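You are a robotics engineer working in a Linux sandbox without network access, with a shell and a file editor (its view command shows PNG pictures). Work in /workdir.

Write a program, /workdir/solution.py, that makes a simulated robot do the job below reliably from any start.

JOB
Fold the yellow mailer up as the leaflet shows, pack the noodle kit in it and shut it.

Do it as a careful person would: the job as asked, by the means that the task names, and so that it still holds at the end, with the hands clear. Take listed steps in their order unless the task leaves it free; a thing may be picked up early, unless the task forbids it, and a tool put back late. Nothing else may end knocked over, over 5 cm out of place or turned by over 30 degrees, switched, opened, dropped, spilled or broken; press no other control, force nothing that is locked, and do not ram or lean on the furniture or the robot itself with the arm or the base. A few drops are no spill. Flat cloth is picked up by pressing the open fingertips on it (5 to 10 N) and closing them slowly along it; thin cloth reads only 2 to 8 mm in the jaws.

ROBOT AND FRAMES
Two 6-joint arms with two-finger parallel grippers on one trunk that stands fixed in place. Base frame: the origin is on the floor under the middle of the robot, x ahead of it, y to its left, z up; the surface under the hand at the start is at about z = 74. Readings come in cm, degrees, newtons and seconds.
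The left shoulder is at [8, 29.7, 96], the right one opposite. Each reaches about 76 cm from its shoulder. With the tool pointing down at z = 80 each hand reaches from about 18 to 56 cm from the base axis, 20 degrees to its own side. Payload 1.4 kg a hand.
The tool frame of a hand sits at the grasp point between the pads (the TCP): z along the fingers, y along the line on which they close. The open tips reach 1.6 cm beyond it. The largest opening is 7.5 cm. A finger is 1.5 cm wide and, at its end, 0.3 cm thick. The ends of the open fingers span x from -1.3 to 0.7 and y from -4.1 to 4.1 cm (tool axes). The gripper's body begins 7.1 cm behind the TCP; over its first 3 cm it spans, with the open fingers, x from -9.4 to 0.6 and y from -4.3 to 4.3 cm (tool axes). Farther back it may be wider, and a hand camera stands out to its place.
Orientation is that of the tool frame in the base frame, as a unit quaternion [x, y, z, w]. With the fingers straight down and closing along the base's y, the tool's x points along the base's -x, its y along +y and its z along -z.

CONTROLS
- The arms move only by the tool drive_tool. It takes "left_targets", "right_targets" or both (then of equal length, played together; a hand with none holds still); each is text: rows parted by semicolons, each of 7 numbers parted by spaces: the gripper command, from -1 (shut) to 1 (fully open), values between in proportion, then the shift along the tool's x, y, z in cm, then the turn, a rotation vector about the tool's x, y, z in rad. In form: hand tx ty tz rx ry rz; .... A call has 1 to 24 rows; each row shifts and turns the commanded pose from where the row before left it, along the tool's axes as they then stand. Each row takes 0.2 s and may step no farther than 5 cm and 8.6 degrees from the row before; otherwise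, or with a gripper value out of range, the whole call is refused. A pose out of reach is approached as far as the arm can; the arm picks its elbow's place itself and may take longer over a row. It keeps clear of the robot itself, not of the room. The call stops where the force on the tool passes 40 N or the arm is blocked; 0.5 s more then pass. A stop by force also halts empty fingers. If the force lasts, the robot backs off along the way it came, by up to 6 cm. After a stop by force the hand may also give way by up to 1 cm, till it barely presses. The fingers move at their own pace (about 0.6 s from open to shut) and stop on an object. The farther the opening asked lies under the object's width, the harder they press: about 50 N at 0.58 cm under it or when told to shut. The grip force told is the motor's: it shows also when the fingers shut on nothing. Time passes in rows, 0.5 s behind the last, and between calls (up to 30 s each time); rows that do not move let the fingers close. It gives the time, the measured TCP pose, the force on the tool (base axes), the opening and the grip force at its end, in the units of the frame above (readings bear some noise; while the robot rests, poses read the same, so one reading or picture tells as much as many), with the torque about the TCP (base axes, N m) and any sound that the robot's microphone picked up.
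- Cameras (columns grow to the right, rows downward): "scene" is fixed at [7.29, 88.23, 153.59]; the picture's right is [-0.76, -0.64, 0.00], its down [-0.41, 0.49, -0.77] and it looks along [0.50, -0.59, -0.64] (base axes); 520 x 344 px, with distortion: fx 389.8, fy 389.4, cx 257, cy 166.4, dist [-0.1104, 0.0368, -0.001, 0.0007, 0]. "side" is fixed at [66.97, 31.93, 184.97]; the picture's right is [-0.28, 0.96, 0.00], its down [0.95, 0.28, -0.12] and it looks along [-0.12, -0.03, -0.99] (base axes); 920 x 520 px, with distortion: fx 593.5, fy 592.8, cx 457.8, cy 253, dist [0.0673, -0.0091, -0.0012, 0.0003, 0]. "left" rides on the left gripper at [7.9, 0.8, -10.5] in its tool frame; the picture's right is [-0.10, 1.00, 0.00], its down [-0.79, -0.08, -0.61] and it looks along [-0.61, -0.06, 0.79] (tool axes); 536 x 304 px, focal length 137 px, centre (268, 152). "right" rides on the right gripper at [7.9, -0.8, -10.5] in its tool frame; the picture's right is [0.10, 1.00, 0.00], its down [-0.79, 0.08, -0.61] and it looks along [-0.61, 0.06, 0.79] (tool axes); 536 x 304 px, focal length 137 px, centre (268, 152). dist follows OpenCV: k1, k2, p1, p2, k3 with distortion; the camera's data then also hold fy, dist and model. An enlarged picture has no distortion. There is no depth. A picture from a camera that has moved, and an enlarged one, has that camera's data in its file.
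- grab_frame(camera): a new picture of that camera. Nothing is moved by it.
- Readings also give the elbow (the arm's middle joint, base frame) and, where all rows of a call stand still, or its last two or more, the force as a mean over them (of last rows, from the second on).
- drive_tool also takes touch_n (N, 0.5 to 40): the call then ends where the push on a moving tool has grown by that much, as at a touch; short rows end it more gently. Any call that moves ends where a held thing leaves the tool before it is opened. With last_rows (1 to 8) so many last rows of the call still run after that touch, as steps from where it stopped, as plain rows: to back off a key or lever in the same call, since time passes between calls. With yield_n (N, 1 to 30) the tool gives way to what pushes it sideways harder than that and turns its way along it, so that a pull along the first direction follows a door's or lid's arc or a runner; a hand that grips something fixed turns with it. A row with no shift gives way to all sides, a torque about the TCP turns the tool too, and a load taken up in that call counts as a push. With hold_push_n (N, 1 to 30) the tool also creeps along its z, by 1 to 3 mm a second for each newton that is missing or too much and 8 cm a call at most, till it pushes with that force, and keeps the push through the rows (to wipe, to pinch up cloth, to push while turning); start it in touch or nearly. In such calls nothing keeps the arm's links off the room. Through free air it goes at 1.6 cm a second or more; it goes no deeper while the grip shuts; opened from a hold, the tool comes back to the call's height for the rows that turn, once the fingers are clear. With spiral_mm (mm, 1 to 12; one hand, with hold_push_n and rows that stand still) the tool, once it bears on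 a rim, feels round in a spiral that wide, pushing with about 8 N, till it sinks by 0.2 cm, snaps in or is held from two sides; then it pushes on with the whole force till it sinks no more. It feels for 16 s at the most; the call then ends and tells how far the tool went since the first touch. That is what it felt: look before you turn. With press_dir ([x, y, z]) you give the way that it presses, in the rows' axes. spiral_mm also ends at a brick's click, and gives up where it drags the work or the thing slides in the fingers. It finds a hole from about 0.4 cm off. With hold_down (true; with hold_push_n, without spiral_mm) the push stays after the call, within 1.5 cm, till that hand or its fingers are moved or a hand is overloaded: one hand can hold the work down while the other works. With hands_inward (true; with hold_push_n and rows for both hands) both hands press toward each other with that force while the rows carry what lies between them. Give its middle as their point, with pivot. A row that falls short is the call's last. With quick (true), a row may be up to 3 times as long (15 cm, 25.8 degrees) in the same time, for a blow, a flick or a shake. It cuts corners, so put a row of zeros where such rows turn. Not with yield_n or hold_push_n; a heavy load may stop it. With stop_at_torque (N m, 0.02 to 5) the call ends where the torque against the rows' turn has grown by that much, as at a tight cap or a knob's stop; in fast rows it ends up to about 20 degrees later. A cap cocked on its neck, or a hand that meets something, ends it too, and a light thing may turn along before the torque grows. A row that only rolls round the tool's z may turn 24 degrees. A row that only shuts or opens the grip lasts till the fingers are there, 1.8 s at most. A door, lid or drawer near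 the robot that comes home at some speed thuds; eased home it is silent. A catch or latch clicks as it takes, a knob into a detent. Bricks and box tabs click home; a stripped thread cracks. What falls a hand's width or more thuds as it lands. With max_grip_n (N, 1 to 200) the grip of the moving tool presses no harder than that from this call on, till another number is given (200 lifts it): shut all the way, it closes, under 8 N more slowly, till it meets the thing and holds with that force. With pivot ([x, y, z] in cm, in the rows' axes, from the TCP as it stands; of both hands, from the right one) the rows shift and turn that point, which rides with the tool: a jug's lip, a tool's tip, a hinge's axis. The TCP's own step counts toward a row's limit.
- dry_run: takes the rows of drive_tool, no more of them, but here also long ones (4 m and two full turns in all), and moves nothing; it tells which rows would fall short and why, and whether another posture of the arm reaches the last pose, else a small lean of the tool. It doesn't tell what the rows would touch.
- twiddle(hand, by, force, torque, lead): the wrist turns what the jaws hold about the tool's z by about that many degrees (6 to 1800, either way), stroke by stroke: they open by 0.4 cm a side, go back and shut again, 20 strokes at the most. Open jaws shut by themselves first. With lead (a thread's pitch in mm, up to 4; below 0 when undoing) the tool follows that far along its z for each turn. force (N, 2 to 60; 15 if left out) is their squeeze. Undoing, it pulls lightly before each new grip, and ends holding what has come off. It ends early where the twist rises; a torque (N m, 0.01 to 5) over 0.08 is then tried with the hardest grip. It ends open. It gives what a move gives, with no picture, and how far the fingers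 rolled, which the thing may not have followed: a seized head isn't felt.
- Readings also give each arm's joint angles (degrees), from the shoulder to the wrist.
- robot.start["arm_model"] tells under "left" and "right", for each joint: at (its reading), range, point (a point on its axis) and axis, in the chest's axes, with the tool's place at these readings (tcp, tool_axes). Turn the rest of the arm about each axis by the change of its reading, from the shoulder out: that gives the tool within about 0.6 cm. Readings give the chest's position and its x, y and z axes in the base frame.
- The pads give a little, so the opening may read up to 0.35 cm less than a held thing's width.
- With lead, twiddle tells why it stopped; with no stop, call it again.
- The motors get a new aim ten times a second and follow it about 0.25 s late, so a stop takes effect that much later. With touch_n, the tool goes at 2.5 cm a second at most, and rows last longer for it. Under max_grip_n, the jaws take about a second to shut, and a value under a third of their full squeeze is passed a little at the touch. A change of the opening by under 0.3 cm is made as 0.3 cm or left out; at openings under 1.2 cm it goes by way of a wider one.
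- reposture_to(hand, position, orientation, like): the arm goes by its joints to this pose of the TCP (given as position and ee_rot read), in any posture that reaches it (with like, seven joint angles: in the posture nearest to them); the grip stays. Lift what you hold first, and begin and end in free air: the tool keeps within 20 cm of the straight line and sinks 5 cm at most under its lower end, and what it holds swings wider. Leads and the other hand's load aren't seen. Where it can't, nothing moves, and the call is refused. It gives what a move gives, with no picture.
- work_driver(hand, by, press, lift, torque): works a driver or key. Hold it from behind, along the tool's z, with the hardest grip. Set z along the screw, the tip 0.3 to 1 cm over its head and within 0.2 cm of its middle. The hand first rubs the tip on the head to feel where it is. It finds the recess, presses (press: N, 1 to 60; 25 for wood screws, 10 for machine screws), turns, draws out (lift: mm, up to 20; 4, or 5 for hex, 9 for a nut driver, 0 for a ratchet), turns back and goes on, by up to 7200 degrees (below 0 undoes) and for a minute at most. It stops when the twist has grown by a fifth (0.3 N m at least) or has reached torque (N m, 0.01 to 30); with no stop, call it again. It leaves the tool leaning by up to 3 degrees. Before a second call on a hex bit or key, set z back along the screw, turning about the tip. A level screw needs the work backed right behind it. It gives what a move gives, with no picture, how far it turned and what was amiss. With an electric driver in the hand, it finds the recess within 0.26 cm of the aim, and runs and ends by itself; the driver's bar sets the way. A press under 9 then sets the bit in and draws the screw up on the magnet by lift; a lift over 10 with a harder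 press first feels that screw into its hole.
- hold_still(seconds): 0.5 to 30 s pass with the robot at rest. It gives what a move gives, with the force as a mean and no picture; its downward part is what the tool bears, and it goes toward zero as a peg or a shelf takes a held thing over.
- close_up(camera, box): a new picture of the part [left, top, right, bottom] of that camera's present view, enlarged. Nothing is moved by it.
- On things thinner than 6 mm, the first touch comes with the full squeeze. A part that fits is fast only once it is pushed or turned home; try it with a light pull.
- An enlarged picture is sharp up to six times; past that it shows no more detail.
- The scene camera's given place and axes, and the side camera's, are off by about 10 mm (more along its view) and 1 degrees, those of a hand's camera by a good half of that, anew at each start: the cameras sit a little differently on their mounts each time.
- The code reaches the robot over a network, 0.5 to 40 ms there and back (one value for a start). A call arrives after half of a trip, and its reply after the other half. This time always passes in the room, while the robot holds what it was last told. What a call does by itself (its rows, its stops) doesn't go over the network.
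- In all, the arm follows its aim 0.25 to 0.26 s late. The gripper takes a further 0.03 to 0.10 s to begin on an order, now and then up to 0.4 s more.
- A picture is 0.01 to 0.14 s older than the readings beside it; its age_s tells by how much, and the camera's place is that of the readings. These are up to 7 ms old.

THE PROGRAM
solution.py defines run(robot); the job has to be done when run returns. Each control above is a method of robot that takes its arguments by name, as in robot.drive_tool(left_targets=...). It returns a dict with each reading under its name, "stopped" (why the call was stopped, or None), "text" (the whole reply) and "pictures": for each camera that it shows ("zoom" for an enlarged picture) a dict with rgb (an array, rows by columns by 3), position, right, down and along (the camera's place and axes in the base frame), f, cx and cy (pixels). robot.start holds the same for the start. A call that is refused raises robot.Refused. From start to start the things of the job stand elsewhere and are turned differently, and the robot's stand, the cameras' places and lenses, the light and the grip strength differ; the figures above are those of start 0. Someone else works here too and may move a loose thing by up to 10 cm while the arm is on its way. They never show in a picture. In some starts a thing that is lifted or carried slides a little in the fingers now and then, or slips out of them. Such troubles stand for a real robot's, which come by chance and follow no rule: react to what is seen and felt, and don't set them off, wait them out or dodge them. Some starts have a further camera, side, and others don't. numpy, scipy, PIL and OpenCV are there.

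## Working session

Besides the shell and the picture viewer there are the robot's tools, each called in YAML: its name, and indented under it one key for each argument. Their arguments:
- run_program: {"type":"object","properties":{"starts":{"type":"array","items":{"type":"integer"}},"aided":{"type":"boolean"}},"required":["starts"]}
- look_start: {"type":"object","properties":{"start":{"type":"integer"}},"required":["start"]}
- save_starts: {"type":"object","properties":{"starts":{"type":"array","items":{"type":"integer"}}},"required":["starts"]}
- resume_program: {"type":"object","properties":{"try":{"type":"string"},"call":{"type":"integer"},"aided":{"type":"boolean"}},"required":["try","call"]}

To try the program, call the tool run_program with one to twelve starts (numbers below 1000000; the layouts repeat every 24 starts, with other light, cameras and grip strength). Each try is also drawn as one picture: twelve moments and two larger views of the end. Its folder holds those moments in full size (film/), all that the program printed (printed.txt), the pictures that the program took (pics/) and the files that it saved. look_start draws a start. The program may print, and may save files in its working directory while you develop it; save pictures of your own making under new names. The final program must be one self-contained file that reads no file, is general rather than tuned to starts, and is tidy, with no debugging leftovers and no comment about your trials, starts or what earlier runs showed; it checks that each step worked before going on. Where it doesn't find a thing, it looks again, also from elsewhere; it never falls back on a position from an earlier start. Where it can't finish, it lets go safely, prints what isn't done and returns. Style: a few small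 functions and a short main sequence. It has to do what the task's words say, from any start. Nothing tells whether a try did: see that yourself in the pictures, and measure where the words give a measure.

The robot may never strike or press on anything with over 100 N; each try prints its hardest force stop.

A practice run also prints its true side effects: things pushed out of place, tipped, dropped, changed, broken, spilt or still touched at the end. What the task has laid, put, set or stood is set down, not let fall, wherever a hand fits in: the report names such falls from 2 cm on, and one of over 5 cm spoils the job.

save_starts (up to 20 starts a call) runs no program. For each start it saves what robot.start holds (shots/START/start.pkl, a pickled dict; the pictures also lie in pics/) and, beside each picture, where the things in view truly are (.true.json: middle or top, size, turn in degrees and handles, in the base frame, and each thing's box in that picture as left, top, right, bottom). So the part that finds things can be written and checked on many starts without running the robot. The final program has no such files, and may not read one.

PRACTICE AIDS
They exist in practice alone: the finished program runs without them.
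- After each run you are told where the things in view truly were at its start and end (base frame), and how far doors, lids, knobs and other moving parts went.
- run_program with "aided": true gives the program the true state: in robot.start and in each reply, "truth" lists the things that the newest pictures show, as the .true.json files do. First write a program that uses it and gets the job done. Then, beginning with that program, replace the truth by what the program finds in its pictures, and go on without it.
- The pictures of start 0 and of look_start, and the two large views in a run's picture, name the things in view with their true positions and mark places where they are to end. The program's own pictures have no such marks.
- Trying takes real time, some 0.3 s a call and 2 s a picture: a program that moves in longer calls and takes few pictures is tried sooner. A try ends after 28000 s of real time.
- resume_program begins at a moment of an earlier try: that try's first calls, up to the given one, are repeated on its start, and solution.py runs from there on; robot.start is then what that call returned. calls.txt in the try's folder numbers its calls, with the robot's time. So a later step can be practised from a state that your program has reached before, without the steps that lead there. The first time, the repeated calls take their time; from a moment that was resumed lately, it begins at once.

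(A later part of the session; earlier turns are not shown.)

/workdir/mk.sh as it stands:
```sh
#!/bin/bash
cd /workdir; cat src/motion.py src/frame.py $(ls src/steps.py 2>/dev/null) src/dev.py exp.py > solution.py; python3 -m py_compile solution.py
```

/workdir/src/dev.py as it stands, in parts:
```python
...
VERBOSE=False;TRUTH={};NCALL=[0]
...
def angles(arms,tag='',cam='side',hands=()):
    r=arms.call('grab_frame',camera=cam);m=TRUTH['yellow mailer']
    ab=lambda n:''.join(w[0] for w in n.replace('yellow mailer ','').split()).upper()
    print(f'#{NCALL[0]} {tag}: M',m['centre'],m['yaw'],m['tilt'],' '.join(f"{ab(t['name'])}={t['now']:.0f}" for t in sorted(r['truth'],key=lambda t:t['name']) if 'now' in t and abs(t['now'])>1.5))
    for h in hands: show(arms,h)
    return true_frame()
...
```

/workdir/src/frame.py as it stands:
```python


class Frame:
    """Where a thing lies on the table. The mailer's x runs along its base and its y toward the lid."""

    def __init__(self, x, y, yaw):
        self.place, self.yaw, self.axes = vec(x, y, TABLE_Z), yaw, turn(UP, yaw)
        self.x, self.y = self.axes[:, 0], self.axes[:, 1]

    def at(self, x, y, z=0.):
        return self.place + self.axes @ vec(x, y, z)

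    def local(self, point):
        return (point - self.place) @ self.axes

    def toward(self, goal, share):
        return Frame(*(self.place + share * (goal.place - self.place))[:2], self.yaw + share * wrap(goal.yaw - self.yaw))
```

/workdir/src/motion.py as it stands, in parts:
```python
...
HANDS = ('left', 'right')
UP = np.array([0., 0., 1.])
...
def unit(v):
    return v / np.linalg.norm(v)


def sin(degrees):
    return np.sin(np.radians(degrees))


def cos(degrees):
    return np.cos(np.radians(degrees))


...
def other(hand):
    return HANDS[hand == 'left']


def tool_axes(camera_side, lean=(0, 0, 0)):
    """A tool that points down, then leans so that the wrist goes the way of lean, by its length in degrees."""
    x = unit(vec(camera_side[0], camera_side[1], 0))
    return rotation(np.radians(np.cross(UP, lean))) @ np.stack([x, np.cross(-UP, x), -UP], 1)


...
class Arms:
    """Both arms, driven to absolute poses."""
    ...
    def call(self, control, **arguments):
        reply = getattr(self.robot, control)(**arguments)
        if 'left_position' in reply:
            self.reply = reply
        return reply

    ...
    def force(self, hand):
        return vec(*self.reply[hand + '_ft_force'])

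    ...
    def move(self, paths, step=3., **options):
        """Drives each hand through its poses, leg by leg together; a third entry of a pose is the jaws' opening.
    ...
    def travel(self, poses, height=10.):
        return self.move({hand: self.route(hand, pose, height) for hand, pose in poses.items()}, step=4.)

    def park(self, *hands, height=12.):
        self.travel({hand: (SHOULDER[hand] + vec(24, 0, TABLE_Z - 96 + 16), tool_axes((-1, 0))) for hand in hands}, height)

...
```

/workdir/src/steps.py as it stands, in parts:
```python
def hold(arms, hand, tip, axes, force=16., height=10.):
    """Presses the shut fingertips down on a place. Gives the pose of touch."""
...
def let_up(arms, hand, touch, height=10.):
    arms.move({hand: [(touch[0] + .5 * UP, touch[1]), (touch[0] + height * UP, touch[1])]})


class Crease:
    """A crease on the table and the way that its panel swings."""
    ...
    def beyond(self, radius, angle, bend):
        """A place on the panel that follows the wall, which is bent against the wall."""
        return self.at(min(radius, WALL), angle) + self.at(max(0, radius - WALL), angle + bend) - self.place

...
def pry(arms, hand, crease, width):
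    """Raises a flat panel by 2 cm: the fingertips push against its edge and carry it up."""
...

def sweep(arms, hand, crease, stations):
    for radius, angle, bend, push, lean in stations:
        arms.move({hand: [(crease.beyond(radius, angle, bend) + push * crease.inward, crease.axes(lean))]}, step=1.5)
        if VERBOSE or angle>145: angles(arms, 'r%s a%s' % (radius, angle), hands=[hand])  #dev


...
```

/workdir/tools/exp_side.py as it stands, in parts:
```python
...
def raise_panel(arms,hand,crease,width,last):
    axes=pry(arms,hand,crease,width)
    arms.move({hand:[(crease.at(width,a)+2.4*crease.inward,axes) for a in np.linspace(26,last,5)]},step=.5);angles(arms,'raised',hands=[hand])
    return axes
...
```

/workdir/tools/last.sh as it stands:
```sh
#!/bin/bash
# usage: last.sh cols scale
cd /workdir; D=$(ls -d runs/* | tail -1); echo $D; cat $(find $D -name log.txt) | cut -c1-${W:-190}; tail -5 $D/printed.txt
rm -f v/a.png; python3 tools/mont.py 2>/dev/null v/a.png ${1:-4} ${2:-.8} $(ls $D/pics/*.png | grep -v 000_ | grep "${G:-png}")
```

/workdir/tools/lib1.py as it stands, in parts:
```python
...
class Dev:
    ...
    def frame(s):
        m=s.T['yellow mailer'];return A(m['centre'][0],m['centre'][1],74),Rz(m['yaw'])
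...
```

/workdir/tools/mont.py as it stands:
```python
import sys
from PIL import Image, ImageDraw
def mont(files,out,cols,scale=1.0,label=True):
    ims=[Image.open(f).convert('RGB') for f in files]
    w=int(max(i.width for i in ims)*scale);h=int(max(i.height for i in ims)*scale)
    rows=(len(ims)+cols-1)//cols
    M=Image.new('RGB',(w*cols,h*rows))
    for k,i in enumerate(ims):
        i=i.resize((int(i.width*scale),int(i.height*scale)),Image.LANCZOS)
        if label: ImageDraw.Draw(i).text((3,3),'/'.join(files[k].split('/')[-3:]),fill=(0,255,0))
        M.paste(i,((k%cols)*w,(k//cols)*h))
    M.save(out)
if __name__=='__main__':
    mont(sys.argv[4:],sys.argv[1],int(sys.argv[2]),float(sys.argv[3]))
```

resume_program:
  try: "runs/039_start10"
  call: 128
  aided: true

```text
start 10: the program ran to its end; ended at 309 s after 37 calls; force stops 0; side effects: kit is still touched; picture: runs/047_start10/film.png
truly, at the start (base frame, cm): yellow mailer middle [37.1, 2.7, 74.1], turned -106.0 degrees; noodle kit middle [67.0, -23.2, 75.9], turned 130.0 degrees; yellow mailer inside top [37.5, 2.6, 74.2], turned -106.0 degrees; yellow mailer right inner wall middle [31.6, -16.9, 74.1], turned to 0.0 degrees (shut 90.0, open 0.0); yellow mailer right wall top middle [32.5, -13.7, 74.1], turned to 0.0 degrees (shut 90.0, open 0.0); yellow mailer right back ear middle [42.7, -12.7, 74.1], turned to 0.0 degrees (shut 90.0, open 0.0); yellow mailer right outer wall middle [33.4, -10.5, 74.1], turned to 0.0 degrees (shut 90.0, open 0.0); yellow mailer left front ear middle [31.5, 18.1, 74.1], turned to -0.0 degrees (shut 90.0, open 0.0); yellow mailer front wall middle [27.8, 5.3, 74.1], turned to 0.0 degrees (shut 90.0, open 0.0); yellow mailer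 left outer wall middle [40.8, 15.9, 74.1], turned to 0.0 degrees (shut 90.0, open 0.0); yellow mailer left wall top middle [41.7, 19.1, 74.1], turned to 0.0 degrees (shut 90.0, open 0.0); yellow mailer right lid wing middle [52.6, -14.3, 74.1], turned to 0.0 degrees (shut 90.0, open 0.0); yellow mailer left inner wall middle [42.6, 22.3, 74.1], turned to 0.0 degrees (shut 90.0, open 0.0); yellow mailer right front ear middle [24.3, -7.5, 74.1], turned to -0.0 degrees (shut 90.0, open 0.0); yellow mailer left back ear middle [49.9, 12.9, 74.1], turned to 0.0 degrees (shut 90.0, open 0.0); yellow mailer back wall middle [46.4, 0.1, 74.1], turned to -0.0 degrees (shut 90.0, open 0.0)
truly, at the end (base frame, cm): yellow mailer middle [39.9, 0.2, 74.1], turned -10.0 degrees; noodle kit middle [67.0, -23.2, 75.9], turned 130.0 degrees; yellow mailer inside top [40.0, 0.6, 74.2], turned -10.0 degrees; yellow mailer front wall middle [38.8, -6.5, 77.2], turned to 86.4 degrees (shut 90.0, open 0.0); yellow mailer back wall middle [41.2, 7.7, 77.1], turned to 72.0 degrees (shut 90.0, open 0.0); yellow mailer right front ear middle [51.9, -8.7, 77.0], turned to -0.6 degrees (shut 90.0, open 0.0); yellow mailer left outer wall middle [26.4, 2.5, 74.1], turned to 0.0 degrees (shut 90.0, open 0.0); yellow mailer left back ear middle [28.0, 9.9, 76.9], turned to -0.8 degrees (shut 90.0, open 0.0); yellow mailer lid middle [41.3, 8.8, 86.5], turned to 16.6 degrees (shut 90.0, open 0.0); yellow mailer left front ear middle [25.6, -4.3, 77.0], turned to -0.6 degrees (shut 90.0, open 0.0); yellow mailer left wall top middle [23.1, 3.1, 74.1], turned to 0.2 degrees (shut 90.0, open 0.0); yellow mailer left lid wing middle [29.4, 10.8, 86.7], turned to 0.3 degrees (shut 90.0, open 0.0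); yellow mailer right outer wall middle [53.4, -2.1, 74.1], turned to 0.0 degrees (shut 90.0, open 0.0); yellow mailer right back ear middle [54.3, 5.5, 76.9], turned to -0.8 degrees (shut 90.0, open 0.0); yellow mailer left inner wall middle [19.9, 3.6, 74.1], turned to -0.1 degrees (shut 90.0, open 0.0); yellow mailer right wall top middle [56.7, -2.6, 74.1], turned to -0.0 degrees (shut 90.0, open 0.0)
truly, parts that move: yellow mailer right inner wall turns from 90 (shut) to 0 (open) degrees: 0 at the start, 0 to 0 on the way, 0 at the end; yellow mailer right wall top turns from 90 (shut) to 0 (open) degrees: 0 at the start, 0 to 0 on the way, -0 at the end; yellow mailer right back ear turns from 90 (shut) to 0 (open) degrees: 0 at the start, -0.9 to 0 on the way, -0.8 at the end; yellow mailer right outer wall turns from 90 (shut) to 0 (open) degrees: 0 at the start, 0 to 0 on the way, 0 at the end; yellow mailer left front ear turns from 90 (shut) to 0 (open) degrees: -0 at the start, -13.6 to -0 on the way, -0.6 at the end; yellow mailer front wall turns from 90 (shut) to 0 (open) degrees: 0 at the start, 0 to 144.6 on the way, 86.4 at the end; yellow mailer left outer wall turns from 90 (shut) to 0 (open) degrees: 0 at the start, 0 to 0 on the way, 0 at the end; yellow mailer left wall top turns from 90 (shut) to 0 (open) degrees: 0 at the start, 0 to 0.3 on the way, 0.2 at the end
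```

```bash
cd /workdir; G=scene tools/last.sh 4 .8 | sed 's/M \[[^]]*\]//'
```

```text
runs/047_start10
#1 start:  -10.0 0 BW=72 FW=92 L=17
#3 in 128:  -10.0 0 BW=72 FW=144 LFE=-9 L=17 RFE=-9
       r tip [ 2.69 -2.55  3.53] aim [ 3.   -2.56  3.01] F [-1.36 -7.85  4.9 ] w 0.0
#5 out:  -10.0 0 BW=72 FW=72 L=17
#8 in 134:  -10.0 0 BW=72 FW=144 LFE=-11 L=17 RFE=-11
       r tip [ 2.77 -2.3   3.78] aim [ 3.   -2.56  3.01] F [-0.66 -4.89  3.2 ] w 0.0
#10 out:  -10.0 0 BW=72 FW=81 L=17
#13 in 143:  -10.0 0 BW=72 FW=144 LFE=-12 L=17 RFE=-12
       r tip [ 2.71 -2.27  3.78] aim [ 3.   -2.56  3.01] F [ 0.54 -4.78  3.3 ] w 0.0
#15 out:  -10.0 0 BW=72 FW=85 L=17
#18 in 156:  -10.0 0 BW=72 FW=143 LFE=-10 L=17 RFE=-10
       r tip [ 2.77 -2.38  3.88] aim [ 3.02 -2.65  3.01] F [ 0.61 -3.45  3.5 ] w 0.0
#20 out:  -10.0 0 BW=72 FW=85 L=17
#23 in 176:  -10.0 0 BW=72 FW=143 LFE=-11 L=17 RFE=-11
       r tip [ 2.81 -2.37  3.8 ] aim [ 3.02 -2.65  3.01] F [-0.53 -4.46  3.4 ] w 0.0
#25 out:  -10.0 0 BW=72 FW=85 L=17
#28 in 211:  -10.0 0 BW=72 FW=144 LFE=-12 L=17 RFE=-12
       r tip [ 2.75 -2.34  3.82] aim [ 3.03 -2.75  3.01] F [ 1.1  -3.36  2.  ] w 0.0
#30 out:  -10.0 0 BW=72 FW=86 L=17
#35 in 307:  -10.0 0 BW=72 FW=144 LFE=-14 L=17 RFE=-14
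       r tip [ 2.68 -2.37  3.67] aim [ 2.95 -2.87  3.01] F [-0.46 -4.85  4.5 ] w 0.0
#37 out:  -10.0 0 BW=72 FW=86 L=17
```

```bash
cd /workdir; python3 - <<'E'
s=open('src/steps.py').read()
a=s.index("def sweep(")
s=s[:a]+'''def raise_panel(arms, hand, crease, width):
    """Takes a flat panel up to about 60 degrees by its edge. Gives the tool's orientation."""
    axes = pry(arms, hand, crease, width)
    arms.move({hand: [(crease.at(width, a) + 2.4 * crease.inward, axes) for a in range(26, 59, 8)]}, step=.5)
    angles(arms, 'raised', hands=[hand])  #dev
    return axes


def get_under(arms, hand, crease, width):
    """Lets a raised panel spring back and puts the fingertips under it."""
    axes = arms.aim[hand][1]
    arms.move({hand: [(crease.at(width, 58) - 1.5 * crease.inward, axes), (crease.at(width + 4, 35), axes),
                      (crease.at(width + 3, 9), crease.axes(63)), (crease.at(4.8, 18), crease.axes(63))]}, step=2)
    angles(arms, 'under', hands=[hand])  #dev


def sweep(arms, hand, crease, stations):
    for radius, angle, bend, push, lean in stations:
        arms.move({hand: [(crease.beyond(radius, angle, bend) + push * crease.inward, crease.axes(lean))]}, step=1.5)
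        if VERBOSE: angles(arms, 'r%s a%s' % (radius, angle), hands=[hand])  #dev


def overfold(arms, hand, crease, lean):
    """Presses a wall in as far as it goes and keeps it there till the crease has set."""
    for angle in range(124, 170, 4):
        arms.move({hand: [(crease.at(4.7, angle), crease.axes(lean))]})
        if arms.force(hand) @ unit(crease.at(1, 53) - crease.place) > 7:
            break
    arms.call('hold_still', seconds=7)
    angles(arms, 'over %d' % angle, hands=[hand])  #dev


def fold_back_wall(arms, f):
    touch = hold(arms, 'right', f.at(3, -3.2), tool_axes(-f.x, -47 * f.y), 16)
    crease = Crease(f.at(0, 6.6), -f.y)
    pry(arms, 'left', crease, 24.7)
    sweep(arms, 'left', crease, [(24.7, 5, 10, 1.8, 10), (24.7, 7, 18, 1.6, 35), (24.7, 9, 30, 1.5, 62), (22, 10, 32, 0, 68),
                                 (18, 14, 32, 0, 70), (12, 24, 30, 0, 72), (6, 48, 0, 0, 72), (4.7, 70, 0, 0, 70),
                                 (4.7, 90, 0, 0, 65), (4.7, 120, 0, 0, 35)])
    overfold(arms, 'left', crease, 20)
    arms.move({'left': [(crease.at(4.7, a), crease.axes(min(65, 170 - a))) for a in range(130, 69, -20)]
               + [(crease.at(16, 35), crease.axes(60))]}, step=1.5)
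    angles(arms, 'free', hands=['left'])  #dev
    return touch


def fold_front_wall(arms, f, held):
    over, down = tool_axes(-f.x, -45 * f.x), tool_axes(-f.x, -25 * f.x)
    arms.move({'left': [(f.at(-5, 22, 28), over), (f.at(-5, -1, 28), over), (f.at(-5, -1, 10), down)]}, step=4)
    touch = hold(arms, 'left', f.at(-2.5, 0), down, 14, 2)
    let_up(arms, 'right', held, 6)
    angles(arms, 'handed over', hands=HANDS)  #dev
    crease = Crease(f.at(3, -6.6), f.y)
    raise_panel(arms, 'right', crease, 6.2)
    get_under(arms, 'right', crease, 6.2)
    sweep(arms, 'right', crease, [(4.7, 45, 0, 0, 62), (4.7, 85, 0, 0, 55), (4.7, 115, 0, 0, 45)])
    overfold(arms, 'right', crease, 40)
    arms.move({'right': [(crease.at(4.7, a), crease.axes(40)) for a in range(130, 69, -20)]
               + [(crease.at(12, 40), crease.axes(30))]}, step=1.5)
    angles(arms, 'free', hands=['right'])  #dev
    arms.park('right')
    let_up(arms, 'left', touch, 9)


def slide_by_wall(arms, f, goal):
    grip = lambda frame, z=0, gap=0: (frame.at(-5, -6.9, 3.2 + z), tool_axes(-frame.x, -8 * frame.x - 4 * frame.y), gap)
    arms.move({'left': [grip(f, 6, 5), grip(f, 0, 5), grip(f)]})
    arms.move({'left': [grip(f)] * 2 + [grip(f.toward(goal, share), .2) for share in np.linspace(0, 1, 7)]})
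    angles(arms, 'sliding', hands=['left'])  #dev
    arms.move({'left': [grip(goal, 0, 4), grip(goal, 0, 4), grip(goal, 7, 4)]})


SIDE = {'left': -1, 'right': 1}


def hold_base(arms, hand, f):
    return hold(arms, hand, f.at(SIDE[hand], -3), tool_axes(-f.y, 15 * SIDE[hand] * f.x - 10 * f.y), 12, 12)


def fold_ear(arms, hand, f, end):
    side = SIDE[hand]
    at = lambda r, a, z=3.3, lean=44: (f.at(side * (10.3 + r * cos(a)), end * (6.9 - r * sin(a)), z),
                                       tool_axes(-side * f.x - .25 * f.y, lean * side * f.x - 5 * f.y))
    arms.gap[hand] = 0
    arms.travel({hand: at(11, -18, 4)}, 9)
    arms.move({hand: [at(5.6, -35)] + [at(4.2, a) for a in range(-20, 101, 20)] + [at(4.2, 120, 3, 40), at(4.2, 142, 2.4, 36)]}, step=1.5)
    arms.call('hold_still', seconds=5)
    angles(arms, 'ear', hands=[hand])  #dev
    arms.move({hand: [at(4.2, 120, 3, 40), at(4.5, 100), at(5, 70), at(7, 40), at(11, 30, 5)]}, step=2)


def crease_side(arms, hand, f):
    out = SIDE[hand] * f.x
    top = Crease(f.at(17 * SIDE[hand], -3), -out)
    axes = raise_panel(arms, hand, top, 6.2)
    arms.move({hand: [(top.at(r, a) + push * top.inward, axes) for r, a, push in ((6.1, 68, 2.3), (5.9, 78, 2), (5.6, 90, 1))]}, step=.5)
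    for r, a, lean in INNER:
        arms.move({hand: [(top.at(r, a), top.axes(lean, 5))]}, step=.7)
        angles(arms, 'a%d' % a, hands=[hand])  #dev
    arms.call('hold_still', seconds=6)
    arms.move({hand: [(top.at(4.6, a), top.axes(15, 5)) for a in (150, 120, 90, 60)]}, step=1.5)
    angles(arms, 'creased', hands=[hand])  #dev
    root = Crease(f.at(10.6 * SIDE[hand], -3), -out)
    raise_panel(arms, hand, root, 6.6)
    get_under(arms, hand, root, 6.6)


INNER = ((4.9, 110, 0), (4.5, 128, 5), (4.3, 145, 10), (4.3, 166, 12))


def roll_over(arms, hand, f):
    out = SIDE[hand] * f.x
    root = Crease(f.at(10.6 * SIDE[hand], -3), -out)
    sweep(arms, hand, root, [(4.4, 50, 0, 0, 64), (4.4, 75, 0, 0, 64)])
    fork = lambda dx, z, gap, lean: (root.place + dx * out + z * UP + gap / 2 * (sin(lean) * UP - cos(lean) * out), root.axes(lean), gap)
    for st in [(1.5, 4.2, 5.3, 64), (1, 4.2, 5, 48), (1, 4.2, 4.2, 28), (1, 4, 3.7, 10), (.9, 3.4, 3, 0), (.7, 2.7, 2.1, 0), (.5, 2.2, 1.2, 0),
               (0, 2, 0, 0), (0, 2, 0, 0), (0, 1.3, 0, 0), (1, 1.3, 3, 0), (1, 1.3, 3, 0), (1, 9, 3, 0)]:
        ok = arms.move({hand: [fork(*st)]}, step=1, max_grip_n=15)
        angles(arms, str(st), hands=[hand], cam='scene')  #dev
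        if not ok or arms.force(hand)[2] > 25: break
'''
open('src/steps.py','w').write(s)
E
cat > exp.py <<'E'
def run(robot):
    global VERBOSE
    arms=Arms(robot);f=angles(arms,'start');arms.park("left")
    held=fold_back_wall(arms,f);f=angles(arms,'back')
    fold_front_wall(arms,f,held);f=angles(arms,'front')
    slide_by_wall(arms,f,Frame(41,2,-90));f=angles(arms,'slid')
    arms.park('left')
    for hand in ('right','left'):
        touch=hold_base(arms,other(hand),f)
        for end in (-1,1): fold_ear(arms,hand,f,end)
        if hand=='left': break
        arms.park(hand)
        let_up(arms,other(hand),touch);arms.park(other(hand))
    arms.park(hand);f=angles(arms,'ears')
    crease_side(arms,hand,f);f=angles(arms,'creased')
    roll_over(arms,hand,f)
    angles(arms,'end');arms.call('grab_frame',camera='scene')
E
./mk.sh
```

```text
(no output)
```

resume_program:
  try: "runs/016_start10"
  call: 52
  aided: true

```text
start 10: the program crashed; ended at 169 s after 98 calls; force stops 0; side effects: kit is still touched; kit flap is still touched; picture: runs/048_start10/film.png
truly, at the start (base frame, cm): yellow mailer middle [37.1, 2.7, 74.1], turned -106.0 degrees; noodle kit middle [67.0, -23.2, 75.9], turned 130.0 degrees; yellow mailer inside top [37.5, 2.6, 74.2], turned -106.0 degrees; yellow mailer right inner wall middle [31.6, -16.9, 74.1], turned to 0.0 degrees (shut 90.0, open 0.0); yellow mailer right wall top middle [32.5, -13.7, 74.1], turned to 0.0 degrees (shut 90.0, open 0.0); yellow mailer right back ear middle [42.7, -12.7, 74.1], turned to 0.0 degrees (shut 90.0, open 0.0); yellow mailer right outer wall middle [33.4, -10.5, 74.1], turned to 0.0 degrees (shut 90.0, open 0.0); yellow mailer left front ear middle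 [31.5, 18.1, 74.1], turned to -0.0 degrees (shut 90.0, open 0.0); yellow mailer front wall middle [27.8, 5.3, 74.1], turned to 0.0 degrees (shut 90.0, open 0.0); yellow mailer left outer wall middle [40.8, 15.9, 74.1], turned to 0.0 degrees (shut 90.0, open 0.0); yellow mailer left wall top middle [41.7, 19.1, 74.1], turned to 0.0 degrees (shut 90.0, open 0.0); yellow mailer right lid wing middle [52.6, -14.3, 74.1], turned to 0.0 degrees (shut 90.0, open 0.0); yellow mailer left inner wall middle [42.6, 22.3, 74.1], turned to 0.0 degrees (shut 90.0, open 0.0); yellow mailer right front ear middle [24.3, -7.5, 74.1], turned to -0.0 degrees (shut 90.0, open 0.0); yellow mailer left back ear middle [49.9, 12.9, 74.1], turned to 0.0 degrees (shut 90.0, open 0.0); yellow mailer back wall middle [46.4, 0.1, 74.1], turned to -0.0 degrees (shut 90.0, open 0.0)
truly, at the end (base frame, cm): yellow mailer middle [41.0, 0.8, 74.1], turned -17.0 degrees; noodle kit middle [67.0, -23.2, 75.9], turned 130.0 degrees; yellow mailer inside top [41.1, 1.2, 74.2], turned -17.0 degrees; yellow mailer front wall middle [38.2, -8.4, 74.1], turned to 0.0 degrees (shut 90.0, open 0.0); yellow mailer left outer wall middle [27.9, 4.8, 74.1], turned to 0.1 degrees (shut 90.0, open 0.0); yellow mailer tuck flap middle [42.2, 4.9, 83.6], turned to 100.1 degrees (shut 90.0, open 0.0); yellow mailer right front ear middle [51.0, -12.2, 74.1], turned to 0.3 degrees (shut 90.0, open 0.0); yellow mailer back wall middle [43.9, 10.1, 74.1], turned to 0.3 degrees (shut 90.0, open 0.0); yellow mailer lid middle [43.8, 10.0, 79.8], turned to 119.5 degrees (shut 90.0, open 0.0); yellow mailer left wall top middle [24.7, 5.8, 74.1], turned to 0.0 degrees (shut 90.0, open 0.0); yellow mailer left front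 ear middle [25.5, -4.4, 74.1], turned to 0.5 degrees (shut 90.0, open 0.0); yellow mailer left lid wing middle [32.2, 13.4, 80.0], turned to 0.4 degrees (shut 90.0, open 0.0); yellow mailer left back ear middle [31.1, 13.8, 74.1], turned to 0.7 degrees (shut 90.0, open 0.0); yellow mailer right outer wall middle [54.1, -3.1, 74.1], turned to 0.1 degrees (shut 90.0, open 0.0); yellow mailer left inner wall middle [21.6, 6.7, 74.1], turned to -0.2 degrees (shut 90.0, open 0.0); yellow mailer right wall top middle [57.3, -4.1, 74.1], turned to -0.0 degrees (shut 90.0, open 0.0)
truly, parts that move: yellow mailer right inner wall turns from 90 (shut) to 0 (open) degrees: 0 at the start, 0 to 0 on the way, 0 at the end; yellow mailer right wall top turns from 90 (shut) to 0 (open) degrees: 0 at the start, 0 to 0 on the way, -0 at the end; yellow mailer right back ear turns from 90 (shut) to 0 (open) degrees: 0 at the start, -4.7 to 0.3 on the way, -0.8 at the end; yellow mailer right outer wall turns from 90 (shut) to 0 (open) degrees: 0 at the start, 0 to 0.4 on the way, 0.1 at the end; yellow mailer left front ear turns from 90 (shut) to 0 (open) degrees: -0 at the start, -0 to 0.5 on the way, 0.5 at the end; yellow mailer front wall turns from 90 (shut) to 0 (open) degrees: 0 at the start, 0 to 0.9 on the way, 0 at the end; yellow mailer left outer wall turns from 90 (shut) to 0 (open) degrees: 0 at the start, 0 to 0.1 on the way, 0.1 at the end; yellow mailer left wall top turns from 90 (shut) to 0 (open) degrees: 0 at the start, 0 to 0.4 on the way, 0 at the end
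Traceback (most recent call last):
  File "solution.py", line 445, in run
    fold_front_wall(arms,f,held);f=angles(arms,'front')
    ~~~~~~~~~~~~~~~^^^^^^^^^^^^^
  File "solution.py", line 341, in fold_front_wall
    raise_panel(arms, 'right', crease, 6.2)
    ~~~~~~~~~~~^^^^^^^^^^^^^^^^^^^^^^^^^^^^
  File "solution.py", line 290, in raise_panel
    axes = pry(arms, hand, crease, width)
  File "solution.py", line 285, in pry
    raise Trouble('a flat panel would not come up')
<run_path>.Trouble: a flat panel would not come up
```

```bash
cd /workdir; G=scene tools/last.sh 4 .8 | sed 's/, 74.1\]/]/'
```

```text
runs/048_start10
#1 start: M [39.8, 0.1] -10.0 0 
      pre l tip [ 0.05 30.99 -0.17] aim [-0.06 27.88 -0.84] F [0.64 9.05 5.4 ] w 0.0
#19 pried: M [39.9, 0.0] -10.0 0 L=5 TF=3
       l tip [-0.29 30.89  2.  ] aim [-0.12 28.1   1.76] F [0.24 7.86 0.7 ] w 0.0
#37 over 144: M [39.9, -0.2] -9.0 0 BW=140 LBE=-5 L=6 RBE=-5 TF=3
       l tip [-0.04  3.26  2.79] aim [-0.1   2.67  2.53] F [-0.52  4.57  7.5 ] w 0.0
#39 free: M [39.9, -0.2] -9.0 0 BW=84 L=16
       l tip [ 0.16 19.42  9.15] aim [ 0.19 19.57  8.94] F [ 0.11 -0.69 -0.2 ] w 0.0
#40 back: M [39.9, -0.2] -9.0 0 BW=84 L=16
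#48 handed over: M [41.0, 0.7] -17.0 0 L=120 TF=100
       l tip [-3.88 -1.58  0.61] aim [-5.51 -0.71 -0.8 ] F [-2.39 -0.73 23.8 ] w 0.0
       r tip [ 2.38 -3.97  6.67] aim [ 2.4  -3.74  6.8 ] F [-0.01  0.73 -0.3 ] w 0.0
      pre r tip [  3.51 -12.28  -0.18] aim [  3.51 -10.24  -0.68] F [-0.58 -5.3   5.4 ] w 0.0
#58 pried: M [41.0, 0.8] -17.0 0 L=120 TF=100
       r tip [  3.51 -10.32   1.89] aim [  3.5  -10.04   1.92] F [ 0.93  0.39 -0.4 ] w 0.0
      pre r tip [  3.6  -13.13  -0.03] aim [ 3.49 -9.94 -0.51] F [ 0.94 -7.87  8.2 ] w 0.0
#67 pried: M [41.0, 0.8] -17.0 0 L=120 TF=100
       r tip [ 3.63 -9.91  2.13] aim [ 3.45 -9.64  2.09] F [ 0.78  0.87 -1.5 ] w 0.0
      pre r tip [  3.56 -12.04  -0.24] aim [  3.54 -10.34  -0.8 ] F [ 0.93 -4.74  3.3 ] w 0.0
#78 pried: M [41.0, 0.8] -17.0 0 L=120 TF=100
       r tip [  3.73 -10.42   1.84] aim [  3.5  -10.04   1.8 ] F [-0.51 -0.05 -0.9 ] w 0.0
      pre r tip [  3.76 -13.33   0.06] aim [ 3.49 -9.94 -0.46] F [ 1.05 -7.52  7.  ] w 0.0
#87 pried: M [41.0, 0.8] -17.0 0 L=120 TF=100
       r tip [  3.52 -10.21   2.29] aim [ 3.45 -9.64  2.14] F [ 0.34  0.94 -0.8 ] w 0.0
      pre r tip [  3.48 -11.96  -0.16] aim [ 3.4  -9.35 -0.7 ] F [ 0.42 -5.83  5.3 ] w 0.0
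#98 pried: M [41.0, 0.8] -17.0 0 L=120 TF=100
       r tip [ 3.38 -9.69  1.8 ] aim [ 3.36 -9.05  1.9 ] F [-0.11 -0.66 -1.3 ] w 0.0
  File "solution.py", line 290, in raise_panel
    axes = pry(arms, hand, crease, width)
  File "solution.py", line 285, in pry
    raise Trouble('a flat panel would not come up')
<run_path>.Trouble: a flat panel would not come up
```

```bash
cd /workdir; cat mk.sh; cat src/motion.py; cat src/frame.py
```

```text
#!/bin/bash
cd /workdir; cat src/motion.py src/frame.py $(ls src/steps.py 2>/dev/null) src/dev.py exp.py > solution.py; python3 -m py_compile solution.py
import cv2
import numpy as np
from scipy.optimize import least_squares
from scipy.spatial.transform import Rotation

HANDS = ('left', 'right')
UP = np.array([0., 0., 1.])
TABLE_Z = 74.


class Trouble(Exception):
    """A step that could not be done."""


def vec(*values):
    return np.array(values, float)


def unit(v):
    return v / np.linalg.norm(v)


def sin(degrees):
    return np.sin(np.radians(degrees))


def cos(degrees):
    return np.cos(np.radians(degrees))


def wrap(degrees):
    return (degrees + 180) % 360 - 180


def rotation(radians):
    return cv2.Rodrigues(np.asarray(radians, float))[0]


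def turn(axis, degrees):
    return rotation(np.radians(degrees) * unit(np.asarray(axis, float)))


def turn_between(first, second):
    """The rotation vector from one orientation to another, in the axes of the first."""
    return Rotation.from_matrix(first.T @ second).as_rotvec()


def other(hand):
    return HANDS[hand == 'left']


def tool_axes(camera_side, lean=(0, 0, 0)):
    """A tool that points down, then leans so that the wrist goes the way of lean, by its length in degrees."""
    x = unit(vec(camera_side[0], camera_side[1], 0))
    return rotation(np.radians(np.cross(UP, lean))) @ np.stack([x, np.cross(-UP, x), -UP], 1)


# ---- The arm: a pose is (place of the fingertips' end, orientation) ----

SHOULDER = {'left': vec(6, 30, 96), 'right': vec(6, -30, 96)}
UPPER_ARM, FOREARM, ELBOW_BEND, WRIST = 26.4, 25.23, np.radians(13.75), 7.39
WRIST_TO_TIP, TCP_TO_TIP = vec(4.38, 0, 18.25), vec(0, 0, 1.6)
WIDEST = 7.5
JOINT_LOW = np.radians([-140, -88, 22, -88, -88, -118])
JOINT_HIGH = np.radians([140, 118, 175, 88, 88, 118])
JOINT_STIFFNESS = vec(22000, 22000, 22000, 1750, 1400, 800)


def forward(hand, q):
    """The pose at these joint angles, and how the fingertips move with each joint."""
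    swing = rotation(q[0] * UP)
    shoulder = SHOULDER[hand] + 2 * swing[:, 0]
    elbow = shoulder + UPPER_ARM * swing @ vec(np.sin(q[1]), 0, np.cos(q[1]))
    fore = q[1] + q[2] - ELBOW_BEND
    pitch_joint = elbow + FOREARM * swing @ vec(np.sin(fore), 0, np.cos(fore))
    pitched = swing @ rotation([0, q[1:4].sum(), 0])
    wrist = pitch_joint + WRIST * pitched[:, 2]
    axes = pitched @ rotation([q[4], 0, 0]) @ rotation([0, 0, q[5]])
    tip = wrist + axes @ WRIST_TO_TIP
    points = np.array([SHOULDER[hand], shoulder, elbow, pitch_joint, wrist, wrist])
    hinges = np.array([UP] + 3 * [swing[:, 1]] + [pitched[:, 0], axes[:, 2]])
    return (tip, axes), np.cross(hinges, tip - points)


def joints(hand, pose):
    """The joint angles of a pose; beyond the arm's length the elbow comes out below its range."""
    wrist = pose[0] - pose[1] @ WRIST_TO_TIP - SHOULDER[hand]
    swing = np.arctan2(wrist[1], wrist[0])
    axes = rotation(-swing * UP) @ pose[1]
    pitch = np.arctan2(axes[0, 2], axes[2, 2]) % (2 * np.pi)
    out = np.hypot(*wrist[:2]) - 2 - WRIST * np.sin(pitch)
    up = wrist[2] - WRIST * np.cos(pitch)
    bend = np.arccos(np.clip((out ** 2 + up ** 2 - UPPER_ARM ** 2 - FOREARM ** 2) / (2 * UPPER_ARM * FOREARM), -1, 1))
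    lift = np.arctan2(out, up) - np.arctan2(FOREARM * np.sin(bend), UPPER_ARM + FOREARM * np.cos(bend))
    elbow = bend + ELBOW_BEND
    return vec(swing, lift, elbow, pitch - lift - elbow,
               np.arcsin(np.clip(-axes[1, 2], -1, 1)), np.arctan2(axes[1, 0], axes[1, 1]))


def slack(hand, pose):
    """Degrees by which the pose keeps off the nearest joint limit."""
    q = joints(hand, pose)
    return np.degrees(min((q - JOINT_LOW).min(), (JOINT_HIGH - q).min()))


def loaded(hand, pose, force):
    """The aim with which the soft arm stands at a pose while it exerts a force there."""
    q = joints(hand, pose)
    return forward(hand, q + forward(hand, q)[1] @ force / JOINT_STIFFNESS)[0]


def blend(first, second, share):
    return (first[0] + share * (second[0] - first[0]),
            first[1] @ rotation(share * turn_between(first[1], second[1])))


def row_text(first, second):
    grip = np.clip(2 * second[2] / WIDEST - 1, -1, 1)
    shift = first[1].T @ (second[0] - second[1] @ TCP_TO_TIP - first[0]) + TCP_TO_TIP
    return ' '.join('%.5f' % v for v in (grip, *shift, *turn_between(first[1], second[1])))


class Arms:
    """Both arms, driven to absolute poses."""

    def __init__(self, robot):
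        self.robot, self.reply = robot, robot.start
        self.aim = {hand: self.pose(hand) for hand in HANDS}
        self.gap = {hand: WIDEST if self.width(hand) > 4 else 0. for hand in HANDS}

    def call(self, control, **arguments):
        reply = getattr(self.robot, control)(**arguments)
        if 'left_position' in reply:
            self.reply = reply
        return reply

    def pose(self, hand):
        axes = Rotation.from_quat(self.reply[hand + '_ee_rot']).as_matrix()
        return self.reply[hand + '_position'] + axes @ TCP_TO_TIP, axes

    def force(self, hand):
        return vec(*self.reply[hand + '_ft_force'])

    def width(self, hand):
        return self.reply[hand + '_gripper_width']

    def move(self, paths, step=3., **options):
        """Drives each hand through its poses, leg by leg together; a third entry of a pose is the jaws' opening.
        Tells whether all rows ran in full."""
        rows = {hand: [(*self.aim[hand], self.gap[hand])] for hand in paths}
        for leg in range(max(map(len, paths.values()))):
            ends = {hand: (rows[hand][-1], (*path[min(leg, len(path) - 1)], rows[hand][-1][2]))
                    for hand, path in paths.items()}
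            count = int(np.ceil(max(max(np.linalg.norm(b[0] - a[0]) / step, 1, abs(b[2] - a[2]) / step,
                                        np.linalg.norm(turn_between(a[1], b[1])) / .12) for a, b in ends.values())))
            for hand, (a, b) in ends.items():
                rows[hand] += [(*blend(a, b, share), a[2] + share * (b[2] - a[2]))
                               for share in np.arange(1, count + 1) / count]
        total = len(rows[hand]) - 1
        for first in range(0, total, 24):
            last = min(total, first + 24)
            targets = {hand + '_targets': ';'.join(row_text(*rows[hand][k:k + 2]) for k in range(first, last))
                       for hand in paths}
            reply = self.call('drive_tool', **targets, **options)
            self.aim.update({hand: rows[hand][last][:2] for hand in paths})
            self.gap.update({hand: rows[hand][last][2] for hand in paths})
            if reply['stopped'] or 'out of reach' in reply['text']:
                for hand in paths:
                    self.aim_afresh(hand, reply['stopped'])
                return False
        return True

    def aim_afresh(self, hand, stopped):
        """Makes the aim known again after a call that ended early."""
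        self.aim[hand] = self.pose(hand)
        if not stopped:
            try:
                self.call('reposture_to', hand=hand, position=list(self.reply[hand + '_position']),
                          orientation=list(self.reply[hand + '_ee_rot']))
            except self.robot.Refused:
                pass

    def route(self, hand, pose, height):
        """Poses that lead up to a height, across by the joints, and down to a pose."""
        ends = [(vec(*tip[:2], max(tip[2], TABLE_Z + height)), axes) for tip, axes in (self.aim[hand], pose[:2])]
        first, last = (np.clip(joints(hand, end), JOINT_LOW, JOINT_HIGH) for end in ends)
        across = [forward(hand, first + share * (last - first))[0] for share in np.linspace(0, 1, 5)]
        return across + [pose]

    def travel(self, poses, height=10.):
        return self.move({hand: self.route(hand, pose, height) for hand, pose in poses.items()}, step=4.)

    def park(self, *hands, height=12.):
        self.travel({hand: (SHOULDER[hand] + vec(24, 0, TABLE_Z - 96 + 16), tool_axes((-1, 0))) for hand in hands}, height)

    def feel_down(self, poses):
        """Lowers hands from about a centimetre above a surface until they touch it. Gives the poses of touch."""
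        self.move({hand: [pose] for hand, pose in poses.items()}, step=1.5)
        free = {hand: self.force(hand) for hand in poses}
        touch = {}
        for depth in np.arange(.3, 3.1, .3):
            self.move({hand: [(tip - depth * UP, axes)] for hand, (tip, axes) in poses.items() if hand not in touch})
            for hand in set(poses) - set(touch):
                if (self.force(hand) - free[hand])[2] > 3.5:
                    touch[hand] = (vec(*poses[hand][0][:2], self.pose(hand)[0][2]), poses[hand][1])
            if len(touch) == len(poses):
                return touch
        raise Trouble('there was nothing to touch under the hand')


class Frame:
    """Where a thing lies on the table. The mailer's x runs along its base and its y toward the lid."""

    def __init__(self, x, y, yaw):
        self.place, self.yaw, self.axes = vec(x, y, TABLE_Z), yaw, turn(UP, yaw)
        self.x, self.y = self.axes[:, 0], self.axes[:, 1]

    def at(self, x, y, z=0.):
        return self.place + self.axes @ vec(x, y, z)

    def local(self, point):
        return (point - self.place) @ self.axes

    def toward(self, goal, share):
        return Frame(*(self.place + share * (goal.place - self.place))[:2], self.yaw + share * wrap(goal.yaw - self.yaw))
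```

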